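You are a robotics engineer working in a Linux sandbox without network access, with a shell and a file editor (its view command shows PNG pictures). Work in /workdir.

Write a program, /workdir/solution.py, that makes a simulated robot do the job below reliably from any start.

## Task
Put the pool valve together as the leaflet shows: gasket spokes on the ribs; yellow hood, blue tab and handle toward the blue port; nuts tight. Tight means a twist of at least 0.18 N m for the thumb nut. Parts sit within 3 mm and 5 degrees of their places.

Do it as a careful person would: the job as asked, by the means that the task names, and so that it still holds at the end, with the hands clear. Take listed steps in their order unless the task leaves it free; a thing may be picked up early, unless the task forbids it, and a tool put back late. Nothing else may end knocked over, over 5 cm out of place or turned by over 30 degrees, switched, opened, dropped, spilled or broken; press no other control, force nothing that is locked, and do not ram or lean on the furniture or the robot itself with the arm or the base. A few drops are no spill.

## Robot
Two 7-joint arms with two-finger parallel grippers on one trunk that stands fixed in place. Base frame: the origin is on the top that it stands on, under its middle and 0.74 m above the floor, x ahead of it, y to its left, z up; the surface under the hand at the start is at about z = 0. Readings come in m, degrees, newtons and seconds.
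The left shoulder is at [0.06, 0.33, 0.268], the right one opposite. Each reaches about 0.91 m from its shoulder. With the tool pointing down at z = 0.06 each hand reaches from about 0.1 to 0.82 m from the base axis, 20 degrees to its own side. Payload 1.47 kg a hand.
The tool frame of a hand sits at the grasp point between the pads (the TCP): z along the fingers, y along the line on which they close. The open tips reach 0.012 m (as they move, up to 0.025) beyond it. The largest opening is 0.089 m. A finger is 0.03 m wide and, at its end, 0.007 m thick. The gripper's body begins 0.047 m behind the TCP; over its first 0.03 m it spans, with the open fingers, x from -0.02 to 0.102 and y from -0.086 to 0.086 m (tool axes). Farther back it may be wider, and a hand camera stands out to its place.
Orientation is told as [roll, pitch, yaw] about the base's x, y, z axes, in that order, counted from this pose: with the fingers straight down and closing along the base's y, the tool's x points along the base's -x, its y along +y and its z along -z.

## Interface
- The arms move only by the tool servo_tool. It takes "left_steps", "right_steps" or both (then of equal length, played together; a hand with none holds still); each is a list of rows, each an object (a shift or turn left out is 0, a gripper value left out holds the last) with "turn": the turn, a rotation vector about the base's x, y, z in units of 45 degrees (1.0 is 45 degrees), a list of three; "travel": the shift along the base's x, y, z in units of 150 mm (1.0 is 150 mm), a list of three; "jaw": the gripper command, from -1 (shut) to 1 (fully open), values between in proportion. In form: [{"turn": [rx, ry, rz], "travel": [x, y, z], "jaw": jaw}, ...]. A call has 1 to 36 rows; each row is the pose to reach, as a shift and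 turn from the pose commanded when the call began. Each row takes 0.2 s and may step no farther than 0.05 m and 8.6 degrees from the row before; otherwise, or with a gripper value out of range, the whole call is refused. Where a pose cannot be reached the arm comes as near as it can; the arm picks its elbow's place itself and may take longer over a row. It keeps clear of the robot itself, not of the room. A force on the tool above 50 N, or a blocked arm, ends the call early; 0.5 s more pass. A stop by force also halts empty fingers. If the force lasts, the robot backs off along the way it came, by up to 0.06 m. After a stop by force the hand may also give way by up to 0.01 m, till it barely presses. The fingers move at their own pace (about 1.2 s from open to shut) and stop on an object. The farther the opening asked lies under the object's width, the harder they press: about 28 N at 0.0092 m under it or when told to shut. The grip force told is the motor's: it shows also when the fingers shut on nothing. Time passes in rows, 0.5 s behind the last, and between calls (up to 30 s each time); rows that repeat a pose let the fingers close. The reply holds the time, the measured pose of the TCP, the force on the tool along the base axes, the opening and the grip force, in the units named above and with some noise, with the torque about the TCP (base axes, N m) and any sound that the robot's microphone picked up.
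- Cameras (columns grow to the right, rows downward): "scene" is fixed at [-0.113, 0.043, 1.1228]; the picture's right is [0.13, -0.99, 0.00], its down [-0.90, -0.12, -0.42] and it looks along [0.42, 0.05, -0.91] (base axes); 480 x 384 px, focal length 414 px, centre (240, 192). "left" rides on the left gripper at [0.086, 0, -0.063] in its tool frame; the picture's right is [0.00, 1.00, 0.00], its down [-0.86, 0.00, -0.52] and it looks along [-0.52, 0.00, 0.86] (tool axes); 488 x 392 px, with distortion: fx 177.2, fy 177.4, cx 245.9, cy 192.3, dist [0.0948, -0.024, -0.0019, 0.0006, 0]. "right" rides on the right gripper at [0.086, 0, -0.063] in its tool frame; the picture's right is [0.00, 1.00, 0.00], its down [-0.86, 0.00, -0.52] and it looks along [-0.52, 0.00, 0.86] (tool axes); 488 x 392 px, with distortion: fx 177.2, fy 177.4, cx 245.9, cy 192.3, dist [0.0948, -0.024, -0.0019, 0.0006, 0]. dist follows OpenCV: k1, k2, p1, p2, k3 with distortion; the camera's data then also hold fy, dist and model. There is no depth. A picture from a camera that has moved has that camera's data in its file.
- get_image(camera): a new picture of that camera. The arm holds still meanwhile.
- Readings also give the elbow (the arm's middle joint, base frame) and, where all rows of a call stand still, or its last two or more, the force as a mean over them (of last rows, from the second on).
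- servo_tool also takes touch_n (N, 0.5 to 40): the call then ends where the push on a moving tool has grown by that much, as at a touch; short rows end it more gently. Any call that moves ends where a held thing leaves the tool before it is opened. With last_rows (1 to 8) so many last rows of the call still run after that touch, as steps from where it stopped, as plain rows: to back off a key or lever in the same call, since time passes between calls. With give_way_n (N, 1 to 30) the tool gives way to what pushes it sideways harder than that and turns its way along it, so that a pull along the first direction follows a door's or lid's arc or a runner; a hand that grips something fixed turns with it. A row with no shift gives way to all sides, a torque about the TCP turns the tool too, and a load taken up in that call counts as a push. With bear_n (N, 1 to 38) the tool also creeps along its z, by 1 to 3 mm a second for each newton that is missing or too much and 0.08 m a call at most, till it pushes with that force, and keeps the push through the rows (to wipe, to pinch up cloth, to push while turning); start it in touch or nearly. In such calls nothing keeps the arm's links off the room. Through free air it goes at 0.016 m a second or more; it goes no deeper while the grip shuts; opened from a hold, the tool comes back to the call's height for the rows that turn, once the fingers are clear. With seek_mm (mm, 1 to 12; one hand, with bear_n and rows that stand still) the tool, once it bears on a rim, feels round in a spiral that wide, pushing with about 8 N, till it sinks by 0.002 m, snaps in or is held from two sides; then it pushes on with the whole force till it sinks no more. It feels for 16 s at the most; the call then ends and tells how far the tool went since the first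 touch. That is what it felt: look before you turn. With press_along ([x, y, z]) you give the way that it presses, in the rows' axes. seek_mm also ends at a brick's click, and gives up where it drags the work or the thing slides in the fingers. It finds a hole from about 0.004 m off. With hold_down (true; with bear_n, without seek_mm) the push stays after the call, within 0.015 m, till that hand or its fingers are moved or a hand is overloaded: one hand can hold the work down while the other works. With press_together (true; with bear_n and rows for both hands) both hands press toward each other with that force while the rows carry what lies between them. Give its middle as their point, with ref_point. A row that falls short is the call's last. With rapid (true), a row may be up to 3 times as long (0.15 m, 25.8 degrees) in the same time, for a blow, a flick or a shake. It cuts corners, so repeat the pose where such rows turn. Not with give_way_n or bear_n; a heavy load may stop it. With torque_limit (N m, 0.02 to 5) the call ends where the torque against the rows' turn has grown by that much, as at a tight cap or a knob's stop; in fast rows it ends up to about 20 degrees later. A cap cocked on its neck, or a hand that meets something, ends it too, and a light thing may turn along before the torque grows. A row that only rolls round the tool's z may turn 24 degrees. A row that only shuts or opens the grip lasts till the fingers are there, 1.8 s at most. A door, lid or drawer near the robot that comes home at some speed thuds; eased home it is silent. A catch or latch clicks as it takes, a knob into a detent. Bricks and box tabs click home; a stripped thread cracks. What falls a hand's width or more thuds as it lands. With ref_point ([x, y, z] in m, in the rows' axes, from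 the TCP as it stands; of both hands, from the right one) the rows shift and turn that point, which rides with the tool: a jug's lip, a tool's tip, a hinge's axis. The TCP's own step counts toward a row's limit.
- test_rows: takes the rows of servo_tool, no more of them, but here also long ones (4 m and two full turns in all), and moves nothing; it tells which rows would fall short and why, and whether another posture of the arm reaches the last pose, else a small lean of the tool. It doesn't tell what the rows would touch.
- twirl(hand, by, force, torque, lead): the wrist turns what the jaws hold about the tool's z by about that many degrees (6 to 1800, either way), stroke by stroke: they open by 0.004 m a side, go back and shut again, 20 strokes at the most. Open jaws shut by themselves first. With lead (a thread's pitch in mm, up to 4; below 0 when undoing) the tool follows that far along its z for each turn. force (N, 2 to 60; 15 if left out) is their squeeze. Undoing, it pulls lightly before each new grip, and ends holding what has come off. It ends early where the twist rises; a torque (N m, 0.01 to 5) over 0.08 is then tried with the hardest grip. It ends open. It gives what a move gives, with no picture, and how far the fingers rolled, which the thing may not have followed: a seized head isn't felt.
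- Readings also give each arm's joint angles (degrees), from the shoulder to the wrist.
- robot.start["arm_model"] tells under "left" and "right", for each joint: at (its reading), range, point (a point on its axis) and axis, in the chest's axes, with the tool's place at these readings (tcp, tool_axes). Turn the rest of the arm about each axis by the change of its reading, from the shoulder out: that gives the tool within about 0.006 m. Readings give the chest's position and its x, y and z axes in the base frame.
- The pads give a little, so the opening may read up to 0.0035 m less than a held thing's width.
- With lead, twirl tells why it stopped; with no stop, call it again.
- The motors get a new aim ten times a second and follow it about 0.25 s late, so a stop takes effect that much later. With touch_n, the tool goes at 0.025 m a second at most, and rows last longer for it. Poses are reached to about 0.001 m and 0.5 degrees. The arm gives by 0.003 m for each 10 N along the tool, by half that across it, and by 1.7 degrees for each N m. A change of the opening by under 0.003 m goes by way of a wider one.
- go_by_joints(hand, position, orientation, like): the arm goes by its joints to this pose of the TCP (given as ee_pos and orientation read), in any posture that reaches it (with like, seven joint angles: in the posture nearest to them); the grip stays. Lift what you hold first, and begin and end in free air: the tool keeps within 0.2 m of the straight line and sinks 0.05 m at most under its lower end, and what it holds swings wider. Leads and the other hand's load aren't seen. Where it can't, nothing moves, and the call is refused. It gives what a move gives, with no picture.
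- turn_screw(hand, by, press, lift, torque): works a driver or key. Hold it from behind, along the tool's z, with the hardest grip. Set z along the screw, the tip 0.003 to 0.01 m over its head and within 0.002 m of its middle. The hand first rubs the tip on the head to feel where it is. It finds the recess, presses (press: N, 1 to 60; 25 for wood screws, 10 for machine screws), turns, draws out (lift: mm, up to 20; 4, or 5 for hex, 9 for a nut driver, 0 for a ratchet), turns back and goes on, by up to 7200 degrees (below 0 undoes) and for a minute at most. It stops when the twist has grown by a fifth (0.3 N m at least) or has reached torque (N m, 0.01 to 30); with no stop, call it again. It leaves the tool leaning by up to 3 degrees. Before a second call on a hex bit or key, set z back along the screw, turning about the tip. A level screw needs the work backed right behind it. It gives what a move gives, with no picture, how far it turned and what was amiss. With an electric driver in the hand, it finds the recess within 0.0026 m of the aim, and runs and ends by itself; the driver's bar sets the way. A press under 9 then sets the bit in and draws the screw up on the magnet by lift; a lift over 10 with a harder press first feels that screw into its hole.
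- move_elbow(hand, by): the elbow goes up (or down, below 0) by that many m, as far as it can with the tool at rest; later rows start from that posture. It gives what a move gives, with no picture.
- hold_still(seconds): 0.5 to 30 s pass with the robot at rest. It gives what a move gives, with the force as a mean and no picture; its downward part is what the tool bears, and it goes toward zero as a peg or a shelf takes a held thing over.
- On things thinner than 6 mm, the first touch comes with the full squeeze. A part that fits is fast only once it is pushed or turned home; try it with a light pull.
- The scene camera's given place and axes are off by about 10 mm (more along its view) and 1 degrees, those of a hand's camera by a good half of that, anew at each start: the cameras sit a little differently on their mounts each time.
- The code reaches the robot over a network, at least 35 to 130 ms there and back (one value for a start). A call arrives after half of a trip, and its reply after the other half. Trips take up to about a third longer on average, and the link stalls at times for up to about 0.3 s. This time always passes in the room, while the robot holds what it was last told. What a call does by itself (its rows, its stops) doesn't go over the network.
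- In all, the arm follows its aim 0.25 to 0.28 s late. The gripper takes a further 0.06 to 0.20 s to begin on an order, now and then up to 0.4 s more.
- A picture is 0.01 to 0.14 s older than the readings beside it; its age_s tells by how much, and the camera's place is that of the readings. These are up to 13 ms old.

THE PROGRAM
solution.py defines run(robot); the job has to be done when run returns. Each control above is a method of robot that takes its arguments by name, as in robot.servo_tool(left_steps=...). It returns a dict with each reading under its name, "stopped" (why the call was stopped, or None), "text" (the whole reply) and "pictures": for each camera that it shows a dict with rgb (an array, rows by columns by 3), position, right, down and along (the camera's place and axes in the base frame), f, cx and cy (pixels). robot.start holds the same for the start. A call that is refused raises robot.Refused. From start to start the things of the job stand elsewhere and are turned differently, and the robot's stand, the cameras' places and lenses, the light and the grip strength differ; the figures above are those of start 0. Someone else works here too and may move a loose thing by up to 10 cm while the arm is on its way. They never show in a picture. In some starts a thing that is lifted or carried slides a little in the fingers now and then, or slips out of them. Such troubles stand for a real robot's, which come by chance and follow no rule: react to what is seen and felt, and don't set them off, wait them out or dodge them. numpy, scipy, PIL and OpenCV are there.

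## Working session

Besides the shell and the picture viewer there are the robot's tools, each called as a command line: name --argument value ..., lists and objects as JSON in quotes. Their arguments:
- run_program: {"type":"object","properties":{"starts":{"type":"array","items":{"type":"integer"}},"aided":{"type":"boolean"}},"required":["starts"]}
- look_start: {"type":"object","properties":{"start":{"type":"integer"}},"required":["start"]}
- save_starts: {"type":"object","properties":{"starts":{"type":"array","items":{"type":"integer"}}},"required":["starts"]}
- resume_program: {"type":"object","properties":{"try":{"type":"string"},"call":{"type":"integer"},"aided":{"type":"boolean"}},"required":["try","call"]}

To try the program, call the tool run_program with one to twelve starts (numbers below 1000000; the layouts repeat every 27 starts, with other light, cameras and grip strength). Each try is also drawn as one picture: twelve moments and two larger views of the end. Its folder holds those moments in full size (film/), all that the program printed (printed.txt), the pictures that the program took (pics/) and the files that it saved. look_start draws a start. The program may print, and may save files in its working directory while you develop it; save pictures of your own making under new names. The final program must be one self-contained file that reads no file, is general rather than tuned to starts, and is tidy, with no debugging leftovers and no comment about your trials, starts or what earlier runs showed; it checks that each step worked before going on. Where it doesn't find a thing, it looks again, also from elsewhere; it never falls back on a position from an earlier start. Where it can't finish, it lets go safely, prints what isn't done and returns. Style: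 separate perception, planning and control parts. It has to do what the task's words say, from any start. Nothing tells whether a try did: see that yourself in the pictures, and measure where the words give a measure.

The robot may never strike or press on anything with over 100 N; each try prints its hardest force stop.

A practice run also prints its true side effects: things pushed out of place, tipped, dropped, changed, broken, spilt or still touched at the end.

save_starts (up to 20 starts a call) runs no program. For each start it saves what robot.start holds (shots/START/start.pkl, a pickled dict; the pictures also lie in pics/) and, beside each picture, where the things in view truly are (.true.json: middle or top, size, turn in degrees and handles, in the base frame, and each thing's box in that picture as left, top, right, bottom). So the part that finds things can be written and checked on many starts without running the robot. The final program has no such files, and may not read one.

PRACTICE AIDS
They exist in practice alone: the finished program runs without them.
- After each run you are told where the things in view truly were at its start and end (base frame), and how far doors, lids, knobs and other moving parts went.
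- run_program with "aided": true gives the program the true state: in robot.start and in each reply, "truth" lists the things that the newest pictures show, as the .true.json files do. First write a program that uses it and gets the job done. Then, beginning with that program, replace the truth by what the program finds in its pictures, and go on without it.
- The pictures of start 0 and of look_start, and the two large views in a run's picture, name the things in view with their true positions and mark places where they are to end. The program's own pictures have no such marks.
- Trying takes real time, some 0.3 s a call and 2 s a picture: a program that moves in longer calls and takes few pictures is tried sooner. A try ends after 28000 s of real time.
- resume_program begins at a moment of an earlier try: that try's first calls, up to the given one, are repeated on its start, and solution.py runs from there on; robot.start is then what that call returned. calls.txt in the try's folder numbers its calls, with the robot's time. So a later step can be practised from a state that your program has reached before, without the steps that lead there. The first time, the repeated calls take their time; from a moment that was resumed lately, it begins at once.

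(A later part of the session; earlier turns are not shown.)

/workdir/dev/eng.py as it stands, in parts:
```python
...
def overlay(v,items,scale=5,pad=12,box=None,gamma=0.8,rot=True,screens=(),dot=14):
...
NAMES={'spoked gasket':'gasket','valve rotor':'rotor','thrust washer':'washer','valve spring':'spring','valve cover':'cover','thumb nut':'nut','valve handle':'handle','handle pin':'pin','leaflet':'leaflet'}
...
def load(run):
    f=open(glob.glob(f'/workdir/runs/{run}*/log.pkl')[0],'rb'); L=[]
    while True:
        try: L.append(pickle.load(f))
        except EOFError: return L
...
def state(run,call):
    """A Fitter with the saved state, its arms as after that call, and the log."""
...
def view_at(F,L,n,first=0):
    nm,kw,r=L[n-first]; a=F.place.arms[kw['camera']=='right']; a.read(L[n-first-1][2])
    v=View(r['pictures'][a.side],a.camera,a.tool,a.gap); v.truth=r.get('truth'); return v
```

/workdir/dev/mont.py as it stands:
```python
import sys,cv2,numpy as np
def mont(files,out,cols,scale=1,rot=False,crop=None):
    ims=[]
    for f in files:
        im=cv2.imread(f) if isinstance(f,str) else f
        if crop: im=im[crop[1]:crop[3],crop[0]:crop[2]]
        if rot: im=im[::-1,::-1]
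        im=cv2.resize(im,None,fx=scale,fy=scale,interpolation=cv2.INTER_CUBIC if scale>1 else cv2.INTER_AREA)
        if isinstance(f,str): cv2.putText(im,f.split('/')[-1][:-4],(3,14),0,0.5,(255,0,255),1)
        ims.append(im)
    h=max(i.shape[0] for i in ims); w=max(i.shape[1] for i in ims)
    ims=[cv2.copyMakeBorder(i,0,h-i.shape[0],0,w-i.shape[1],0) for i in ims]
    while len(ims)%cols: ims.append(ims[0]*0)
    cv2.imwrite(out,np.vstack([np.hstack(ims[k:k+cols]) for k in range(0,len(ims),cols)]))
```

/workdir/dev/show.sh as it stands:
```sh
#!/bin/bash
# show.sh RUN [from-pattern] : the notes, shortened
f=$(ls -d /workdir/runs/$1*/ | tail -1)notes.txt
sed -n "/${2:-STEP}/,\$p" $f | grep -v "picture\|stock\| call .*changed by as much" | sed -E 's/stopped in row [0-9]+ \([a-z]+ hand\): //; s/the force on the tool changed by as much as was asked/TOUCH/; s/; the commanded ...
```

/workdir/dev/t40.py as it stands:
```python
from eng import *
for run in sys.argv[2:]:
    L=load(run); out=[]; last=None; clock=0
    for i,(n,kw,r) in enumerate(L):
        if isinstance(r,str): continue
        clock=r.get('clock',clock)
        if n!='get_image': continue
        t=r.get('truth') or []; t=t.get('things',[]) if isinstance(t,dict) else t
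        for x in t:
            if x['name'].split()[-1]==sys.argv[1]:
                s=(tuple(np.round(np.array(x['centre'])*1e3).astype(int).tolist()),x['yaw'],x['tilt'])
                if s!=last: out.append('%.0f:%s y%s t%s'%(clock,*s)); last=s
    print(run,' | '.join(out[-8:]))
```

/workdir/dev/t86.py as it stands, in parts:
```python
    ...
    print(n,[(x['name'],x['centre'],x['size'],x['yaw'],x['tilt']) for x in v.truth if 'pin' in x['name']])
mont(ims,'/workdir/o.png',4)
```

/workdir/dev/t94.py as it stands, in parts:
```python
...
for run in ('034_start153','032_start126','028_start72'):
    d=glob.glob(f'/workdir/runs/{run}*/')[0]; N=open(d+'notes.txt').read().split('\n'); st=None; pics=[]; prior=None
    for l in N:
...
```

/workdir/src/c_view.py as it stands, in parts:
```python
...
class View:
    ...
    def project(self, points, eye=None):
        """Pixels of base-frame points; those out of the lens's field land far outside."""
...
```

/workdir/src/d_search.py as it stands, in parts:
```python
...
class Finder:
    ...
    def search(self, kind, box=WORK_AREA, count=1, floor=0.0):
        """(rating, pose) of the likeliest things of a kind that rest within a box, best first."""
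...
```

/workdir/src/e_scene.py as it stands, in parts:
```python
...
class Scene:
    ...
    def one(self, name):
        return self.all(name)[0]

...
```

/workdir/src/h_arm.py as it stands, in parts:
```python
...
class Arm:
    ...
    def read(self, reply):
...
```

```bash
cd /workdir; for r in 153 158 165 162; do echo "=== $r"; W=170 dev/show.sh 035_start$r "FAULT drop" "travel\|insert\|settled\|File\|\^\^\|self\.\|_advance\|fitter\|before\|loose\|regard" | head -40; done
```

```text
=== 153
 240.6 FAULT drop washer (385.7 139.3 239.7 y-37.1 t0.4) 0.06102 | err [-123.3 -279.7 239.7] true y75 t0
 241.8 SETBACK let go on purpose 
 250.3 find washer [0.3857 0.1393 0.2427] 0 (403.5 152.6 83.9 y-1.1 t0.2) | err [89.5 26.6 15.9] true y96 t180
 261.2 find washer [0.3401 0.1 -0. ] 0 
 272.2 find washer [0.45 0.1 0. ] 0 
 284.0 find washer [0.2 0.1 0. ] 0 
 293.4 find washer [0.45 0.328 0. ] 0 
 301.5 find washer [0.2 0.328 0. ] 0 
 313.6 find washer [0.45 -0.128 0. ] 0.1949 (280.5 -287.8 10.0 y-0.2 t0.4) | err [-33.4 -413.8 -58. ] true y96 t180
 324.7 find washer [0.2 -0.128 0. ] 0.1734 (279.0 -288.6 9.2 y-0.1 t0.0) | err [-35. -414.6 -58.8] true y96 t180
 338.2 find washer [0.45 0.556 0. ] 0 
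 349.2 find washer [0.2 0.556 0. ] 0 
 362.1 find washer [0.45 -0.356 0. ] 0.141 (245.8 -374.7 10.4 y0.1 t0.3) | err [-68.2 -500.7 -57.6] true y96 t180
 370.4 find washer [0.2 -0.356 0. ] 0.1881 (251.1 -355.2 10.3 y0.1 t0.5) | err [-62.9 -481.2 -57.7] true y96 t180
 383.4 find washer [0.349 0.1 0.0528] 0 (320.0 126.5 78.9 y-5.0 t1.5) | err [6. 0.5 10.9] true y96 t180
 383.4 Traceback (most recent call last):
 raise Unfinished(f"the {name} is nowhere to be seen")
<run_path>.Unfinished: the washer is nowhere to be seen
 
 385.7 END real 591.7 cpu 37.18 
=== 158
 187.1 FAULT drop washer (285.3 -6.3 198.2 y21.8 t0.2) 0.05862 | err [141.4 -24.3 198.2] true y-29 t0
 188.1 SETBACK let go on purpose 
 201.0 find washer [0.2854 -0.0063 0.2012] 0.898 (303.4 -1.6 68.8 y0.0 t0.3) | err [-0.6 0.3 0.8] true y-166 t180
 201.0 choose washer (303.4 -1.6 68.8 y0.0 t0.3) to_seat 4.028 right (301.8 -1.8 98.7 y179.9 t152.1) | err [-0.6 0.3 0.8] true y-166 t180
 209.7 track washer 0.3691 (303.9 -2.2 67.8 y0.6 t0.9) 2 | err [-0.1 -0.1 -0.2] true y-166 t180
 216.7 at grip [0.3111 0.4717 -0.2042] 
 218.1 clasp washer 0.0327 0.034 [0.12 0.03 0.34] 
 226.0 final washer (340.4 0.2 181.9 y-134.8 t0.1) | err [-0.6 0.2 -0.1] true y60 t180
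 240.7 INSPECT washer 0.8534 (340.7 1.2 79.1 y-135.0 t0.4) [1.34 0.23] 1 | err [0.7 1.2 1.1] true y60 t180
 240.7 STEP 3 spring after call 140 
 240.7 choose spring (457.3 145.6 0.4 y-0.0 t1.5) to_seat 0.2137 right (457.2 144.8 31.1 y50.0 t178.5) 
 250.0 track spring 0.7048 (457.6 145.2 -0.3 y6.5 t0.5) 2 | err [0.7 0.2 -0.3] true y-83 t0
 256.4 at grip [0.5922 0.3711 -0.0967] 
 257.9 clasp spring 0.0302 0.03 [-0.02 0.09 0.29] 
 261.7 FAULT drop spring (392.5 60.8 199.0 y-0.1 t0.2) 0.08513 | err [-64.5 -84.2 199. ] true y-83 t0
 262.9 SETBACK let go on purpose 
 276.1 find spring [0.3925 0.0608 0.211 ] 0.1664 (320.0 -28.9 83.2 y-147.2 t89.7) | err [-77.5 -78.9 -13.8] true y-101 t0
 292.6 find spring [0.3401 -0.0001 -0. ] 0 
 306.2 find spring [0.45 0.002 0. ] 0 (378.0 178.0 0.0 y0.0 t0.0) | err [-13. 118. -85.] true y-101 t0
 315.7 find spring [0.45 0.229 0. ] 0 
 328.2 find spring [0.2 0.002 0. ] 0 
 335.4 find spring [0.2 0.229 0. ] 0 
 347.4 find spring [0.45 -0.225 0. ] 0 
 354.9 find spring [0.2 -0.225 0. ] 0 
 366.9 find spring [0.45 0.456 0. ] 0 
 374.3 find spring [0.2 0.456 0. ] 0 
 388.3 find spring [0.45 -0.452 0. ] 0 
 396.9 find spring [0.2 -0.452 0. ] 0.1924 (320.1 -335.0 22.2 y117.4 t89.2) 
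 407.0 find spring [0.349 -0.0001 0.0528] 0.03044 (339.7 36.0 83.2 y-14.5 t90.0) | err [-54.3 -35.6 -13.8] true y-101 t0
 407.0 Traceback (most recent call last):
 raise Unfinished(f"the {name} is nowhere to be seen")
<run_path>.Unfinished: the spring is nowhere to be seen
 
 412.5 END real 614.3 cpu 40.93 
=== 165
 225.9 FAULT drop spring (335.5 -99.9 196.5 y28.7 t0.1) 0.0106 | err [117.5 -78.9 196.5] true y17 t0
 227.1 SETBACK let go on purpose 
 239.4 find spring [0.3355 -0.0999 0.2085] 0.203 (300.6 -107.4 85.5 y109.6 t90.9) | err [-26.1 -3.3 -10.7] true y33 t0
 253.1 find spring [0.34 -0.1001 -0. ] 0 
 263.1 find spring [0.45 -0.1 0. ] 0 
 273.0 find spring [0.2 -0.1 0. ] 0 
 286.2 find spring [0.45 0.128 0. ] 0 
 297.9 find spring [0.45 -0.328 0. ] 0 
 310.9 find spring [0.2 0.128 0. ] 0 
 321.6 find spring [0.2 -0.328 0. ] 0 
 333.0 find spring [0.45 0.356 0. ] 0 
 344.4 find spring [0.45 -0.556 0. ] 0.2212 (333.2 -390.0 15.6 y-0.1 t0.4) | err [-4.8 -290.1 -68.4] true y33 t0
 354.3 track spring 0.2628 (275.2 -393.2 33.2 y142.8 t89.2) 2 | err [-55.6 -283.6 -62.6] true y33 t0
 365.7 find spring [0.2 0.356 0. ] 0 
 378.6 find spring [0.2 -0.556 0. ] 0.2142 (319.0 -413.2 32.5 y149.0 t89.6) | err [-12.8 -303. -63.4] true y33 t0
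 388.7 track spring 0.2099 (327.2 -396.2 15.1 y-121.6 t89.0) 2 | err [-21. -289.9 -80.7] true y33 t0
 397.8 find spring [0.3489 -0.1002 0.0528] 0.3365 (322.2 -99.0 83.8 y-76.4 t87.5) | err [-27.4 -1.8 -11.7] true y33 t0
 412.7 track spring 0.2936 (301.0 -91.7 82.8 y83.4 t90.7) 2 | err [-25.1 6.9 -13.3] true y33 t0
 412.7 Traceback (most recent call last):
 raise Unfinished(f"the {name} is nowhere to be seen")
<run_path>.Unfinished: the spring is nowhere to be seen
 
 415.6 END real 577.9 cpu 38.8 
=== 162
 245.4 FAULT drop spring (344.2 102.2 196.8 y-44.3 t0.2) 0.01031 | err [-123.8 -311.8 196.8] true y89 t0
 246.7 SETBACK let go on purpose 
 255.2 find spring [0.3442 0.1022 0.2088] 0.6592 (375.0 90.5 83.9 y-152.7 t89.0) | err [-8.5 7.2 1.1] true y-144 t90
 271.2 track spring 0.7489 (367.3 97.6 82.1 y-153.0 t89.1) 1 | err [-16.2 14.3 -0.7] true y-144 t90
 271.2 choose spring (367.3 97.6 82.1 y-153.0 t89.1) to_table_unturned 2.89 left (371.1 112.3 100.3 y20.0 t180.0) | err [-16.2 14.3 -0.7] true y-144 t90
 281.8 track spring 0.5031 (360.4 113.7 92.8 y-66.4 t89.3) 1 | err [-28.6 14.9 9.9] true y-144 t90
 281.8 choose spring (360.4 113.7 92.8 y-66.4 t89.3) to_seat 4.946 right (327.9 101.0 100.8 y41.4 t118.2) | err [-28.6 14.9 9.9] true y-144 t90
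 293.9 track spring 0.5952 (337.4 100.4 86.3 y8.5 t1.3) 1 | err [-40.6 6.7 15.3] true y-144 t90
 297.5 INSPECT spring 0.8531 (334.6 98.4 85.2 y0.2 t3.1) [3.57 1.86] 1 | err [-43.5 5. 14.2] true y-144 t90
 305.4 INSPECT spring 0.8065 (337.4 100.2 76.6 y-0.2 t1.5) [9.31 0.87] 2 | err [-40.8 6.3 5.6] true y-144 t90
 305.4 SETBACK the spring does not sit right 
 305.4 choose spring (337.4 100.2 76.6 y-0.0 t1.5) to_seat 0.6769 right (336.7 100.5 107.4 y10.0 t178.5) | err [-40.8 6.3 5.6] true y-144 t90
 314.1 track spring 0.4372 (321.6 110.7 93.0 y61.7 t91.1) 3 | err [-45.9 11. 9.7] true y-144 t90
 314.1 choose spring (342.7 99.4 92.5 y-118.3 t88.9) to_seat 5.778 right (322.3 110.3 116.9 y-28.3 t153.1) | err [-45.9 11. 9.7] true y-144 t90
 324.6 track spring 0.486 (335.9 98.9 93.2 y-92.8 t90.0) 1 | err [-54.1 5.5 10.2] true y-144 t90
 324.6 choose spring (335.9 98.9 93.2 y-92.8 t90.0) to_seat 5.07 right (306.8 100.4 110.4 y-2.8 t135.0) | err [-54.1 5.5 10.2] true y-144 t90
 337.5 track spring 0.3386 (321.6 99.9 93.2 y-115.9 t90.1) 1 | err [-67.2 11.2 10.2] true y-144 t90
 337.5 choose spring (300.0 110.4 93.1 y64.1 t89.9) to_seat 5.418 right (326.2 97.7 110.4 y154.1 t135.1) | err [-67.2 11.2 10.2] true y-144 t90
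 350.5 track spring 0.4554 (324.0 93.1 83.2 y-92.8 t89.4) 2 | err [-66. -0.3 0.3] true y-144 t90
 350.5 choose spring (324.0 93.1 83.2 y-92.8 t89.4) to_seat 6.694 right (300.7 94.3 107.3 y-2.8 t152.6) | err [-66. -0.3 0.3] true y-144 t90
 362.8 track spring 0.4475 (311.0 93.3 83.6 y-105.1 t81.4) 2 | err [-78.5 2.4 2.3] true y-144 t90
 362.8 choose spring (311.0 93.3 83.6 y-104.9 t81.4) to_table_unturned 3.314 right (309.5 95.6 102.9 y-0.0 t180.0) | err [-78.5 2.4 2.3] true y-144 t90
 374.3 track spring 0.5175 (310.3 113.4 81.9 y0.5 t90.2) 2 | err [-67.6 7.4 -1.1] true y-144 t90
 374.3 choose spring (310.5 89.4 81.8 y-179.5 t89.8) to_table_unturned 2.537 right (310.4 101.4 99.7 y-10.0 t180.0) | err [-67.6 7.4 -1.1] true y-144 t90
 385.3 track spring 0.3663 (313.3 91.3 84.2 y174.0 t92.9) 4 | err [-63.4 9.2 0.6] true y-144 t90
 385.3 choose spring (315.8 115.1 83.0 y-6.0 t87.1) to_table_unturned 3.841 right (306.2 104.7 105.2 y170.0 t160.0) | err [-63.4 9.2 0.6] true y-144 t90
 396.8 track spring 0.4692 (299.8 119.9 86.3 y-6.9 t90.4) 1 | err [-79.6 14. 3.2] true y-144 t90
 396.8 choose spring (296.9 96.0 86.1 y173.1 t89.6) to_table_unturned 2.519 right (308.2 106.5 104.1 y-10.0 t180.0) | err [-79.6 14. 3.2] true y-144 t90
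 408.4 track spring 0.5169 (309.6 104.9 66.7 y3.2 t1.4) 3 | err [-68.3 10.7 -4.3] true y-144 t90
 408.4 choose spring (309.6 104.9 66.7 y0.0 t1.4) to_seat 1.19 right (309.9 104.3 97.5 y-10.0 t178.6) | err [-68.3 10.7 -4.3] true y-144 t90
 417.4 track spring 0.2341 (308.6 103.3 69.5 y5.6 t9.7) 4 | err [-67.5 9.8 -1.7] true y-144 t90
 417.4 SETBACK the spring is not where it was seen 
 434.6 find spring [0.3097 0.1047 0.0787] 0.8119 (370.9 95.1 82.8 y-146.5 t88.9) | err [-13.7 11.1 0.1] true y-144 t90
 434.6 choose spring (370.9 95.1 82.8 y-146.5 t88.9) to_table_unturned 3.301 left (373.5 109.2 100.9 y20.0 t180.0) | err [-13.7 11.1 0.1] true y-144 t90
 445.7 track spring 0.7682 (344.3 99.0 91.9 y126.1 t87.2) 1 | err [-24. 12. 9.5] true y-144 t90
 445.7 choose spring (344.3 99.0 91.9 y126.1 t87.2) to_seat 4.094 left (371.4 120.4 101.2 y19.4 t120.3) | err [-24. 12. 9.5] true y-144 t90
 457.1 track spring 0.2366 (350.3 102.4 89.8 y130.1 t89.2) 3 | err [-18.5 16.2 6.9] true y-144 t90
 457.1 SETBACK the spring is not where it was seen 
 470.4 find spring [0.354 0.106 0.0925] 0.849 (371.2 104.6 82.7 y34.8 t91.8) | err [-0. 0.7 -0.7] true y-144 t90
 470.4 SETBACK there is no way to take the spring as it seems to lie 
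```

```bash
cd /workdir/dev && export OPENBLAS_NUM_THREADS=1 && cat > t96.py <<'E'
"""crops round the valve after the drop: RUN name count [half] ..."""
from eng import *
ims=[]
for arg in sys.argv[1:]:
    run,name,cnt=arg.split(':'); d=glob.glob(f'/workdir/runs/{run}*/')[0]; N=open(d+'notes.txt').read().split('\n'); st=None; on=False; pics=[]
    for l in N:
        w=l.split()
        if 'STEP' in w and not on: st=int(w[-1])
        if 'FAULT drop '+name in l or 'SETBACK the '+name+' slipped' in l: on=True
        if on and len(w)>2 and w[1]=='picture': pics.append(int(w[2]))
    F,L=state(run,st); pics=pics[:int(cnt)] if cnt.isdigit() else [pics[int(i)] for i in cnt.split(',')]
    for n in pics:
        v=view_at(F,L,n); t=[t for t in v.truth if NAMES.get(t['name'])==name]; body=F.scene.one('body').pose.p
        t=sorted(t,key=lambda t:np.linalg.norm(t['centre']-body)); h=60
        c=v.project(np.array(t[0]['centre']) if t else body+0.08*Z).astype(int); c=np.clip(c,h,v.size-h); box=[c[0]-h,c[1]-h,c[0]+h,c[1]+h]
        ims.append(overlay(v,[],scale=400,box=box)); cv2.putText(ims[-1],f'{run[-3:]} {n}',(3,14),0,0.5,(255,0,255),1)
mont(ims,'/workdir/o.png',4)
E
python3 t96.py 035_start153:washer:0,1,-2,-1 035_start158:spring:0,1,-2,-1 035_start165:spring:0,1,-4,-3 035_start162:spring:4
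```

```text
(no output)
```

View /workdir/o.png

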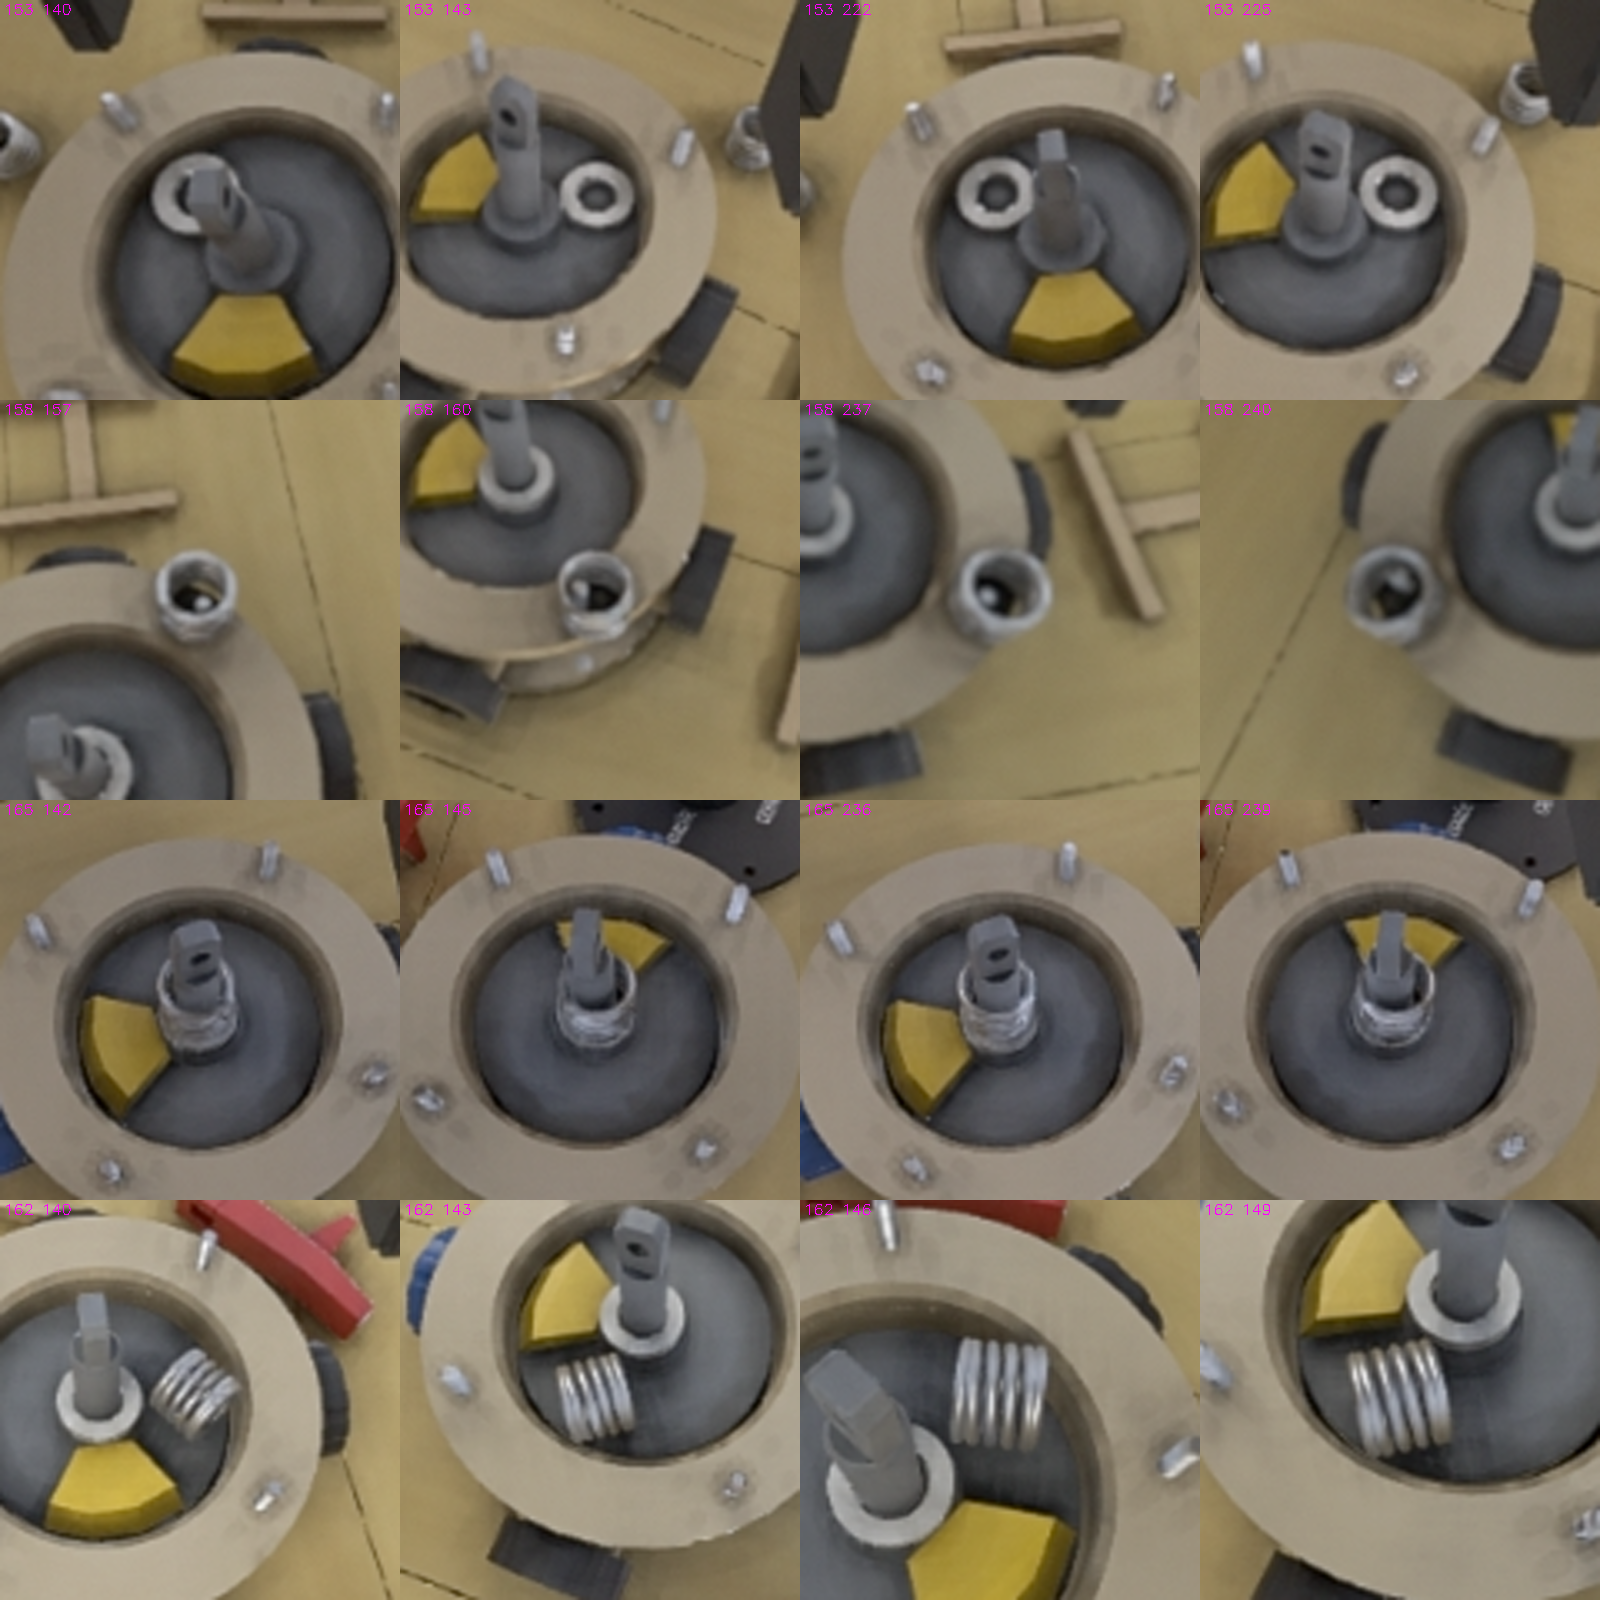

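```bash
cd /workdir/dev && export OPENBLAS_NUM_THREADS=1 && python3 t40.py spring 035_start162 | cut -c1-1500; cat > t97.py <<'E'
import glob,re,numpy as np
n=0; rows=[]
for d in sorted(glob.glob('/workdir/runs/0[23]*/')):
    try: N=open(d+'notes.txt').read().split('\n')
    except: continue
    body=None; t=None; picks=0
    for i,l in enumerate(N):
        m=re.search(r'calibrated \S+ \((\S+) (\S+)',l)
        if m: body=np.array([float(m[1]),float(m[2])])
        if ' clasp ' in l: t=float(l.split()[0]); n+=1
        m=re.search(r'SETBACK the (\w+) slipped',l)
        if m and body is not None:
            f=next((x for x in N[i:] if ' find '+m[1] in x),'')
            p=re.search(r'find \w+ \[(.*?)\]',f); q=re.search(r'\((\S+) (\S+) (\S+) y.*err \[(.*?)\].*t(\S+)$',f)
            if p:
                p=np.array(p[1].split(),float)*1e3
                land=np.array([float(q[k]) for k in (1,2,3)])-np.array(q[4].split(),float) if q else None
                print(d.split('/')[-2],m[1],'dt %.1f'%(float(l.split()[0])-t),'hand r %.0f z %.0f'%(np.linalg.norm(p[:2]-body),p[2]),'' if land is None else 'lands r %.0f z %.0f t%s'%(np.linalg.norm(land[:2]-body),land[2],q[5]))
print(n,'grasps')
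E
python3 t97.py
```

```text
035_start162 6:(468, 414, 12) y89.0 t0 | 250:(378, 94, 83) y-144.0 t90
020_start15 pin dt 9.1 hand r 34 z 139 lands r 72 z 102 t90
022_start17 handle dt 2.1 hand r 265 z 71 lands r 298 z 12 t90
026_start46 nut dt 1.6 hand r 153 z 65 lands r 144 z 12 t90
026_start46 nut dt 1.6 hand r 465 z 66 lands r 471 z 12 t90
028_start63 gasket dt 4.1 hand r 39 z 144 lands r 197 z 0 t0
028_start68 pin dt 69.6 hand r 9 z 144 lands r 57 z 101 t90
028_start70 handle dt 5.5 hand r 166 z 305 lands r 260 z 12 t90
028_start76 rotor dt 1.6 hand r 446 z 115 lands r 468 z 16 t16
028_start76 nut dt 1.6 hand r 362 z 67 lands r 362 z 5 t47
028_start77 nut dt 5.1 hand r 79 z 168 lands r 218 z 0 t0
028_start78 nut dt 1.5 hand r 395 z 67 lands r 404 z 12 t90
028_start78 nut dt 3.7 hand r 432 z 207 lands r 405 z 4 t90
028_start78 nut dt 5.1 hand r 81 z 206 lands r 261 z 0 t0
029_start85 rotor dt 3.5 hand r 141 z 191 lands r 188 z 16 t16
029_start85 nut dt 4.0 hand r 230 z 129 lands r 416 z 0 t0
029_start92 nut dt 1.6 hand r 203 z 66 lands r 236 z 18 t180
029_start92 nut dt 10.5 hand r 100 z 169 lands r 299 z 12 t90
030_start103 nut dt 4.4 hand r 123 z 166 lands r 77 z 101 t0
030_start103 handle dt 2.0 hand r 168 z 70 lands r 212 z 13 t90
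030_start107 spring dt 3.6 hand r 296 z 191 lands r 325 z 0 t0
031_start119 cover dt 2.3 hand r 320 z 80 lands r 314 z 1 t0
031_start120 nut dt 4.0 hand r 286 z 166 lands r 541 z 9 t180
031_start120 pin dt 10.9 hand r 34 z 140 lands r 53 z 101 t90
031_start120 pin dt 1.2 hand r 56 z 116 lands r 45 z 101 t90
031_start133 nut dt 1.7 hand r 371 z 66 lands r 379 z 12 t90
031_start133 nut dt 5.0 hand r 185 z 207 lands r 335 z 0 t0
031_start133 nut dt 1.6 hand r 335 z 66 lands r 326 z 0 t0
032_start126 nut dt 3.7 hand r 115 z 166 lands r 251 z 2 t47
032_start128 gasket dt 5.3 hand r 26 z 143 lands r 60 z 99 t30
032_start130 washer dt 1.5 hand r 132 z 5 lands r 124 z 0 t0
032_start130 nut dt 1.5 hand r 380 z 66 lands r 380 z 0 t0
032_start130 nut dt 1.6 hand r 359 z 66 lands r 358 z 1 t0
032_start132 nut dt 4.2 hand r 196 z 147 lands r 382 z 0 t0
032_start136 washer dt 4.3 hand r 285 z 184 lands r 441 z 0 t0
032_start137 washer dt 3.7 hand r 248 z 202 lands r 335 z 0 t0
033_start140 rotor dt 1.6 hand r 425 z 112 lands r 470 z 16 t16
033_start140 washer dt 1.5 hand r 217 z 61 lands r 219 z 0 t0
033_start146 cover dt 3.8 hand r 267 z 200 lands r 326 z 1 t0
034_start143 gasket dt 4.4 hand r 4 z 122 lands r 1 z 50 t0
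034_start143 washer dt 12.4 hand r 0 z 104 lands r 1 z 78 t0
034_start147 washer dt 1.1 hand r 246 z 16 lands r 236 z 0 t0
034_start149 rotor dt 2.1 hand r 204 z 114 lands r 208 z 18 t17
034_start154 washer dt 4.4 hand r 0 z 186 lands r 106 z 0 t0
035_start159 nut dt 1.7 hand r 467 z 66 lands r 486 z 0 t0
1126 grasps
```

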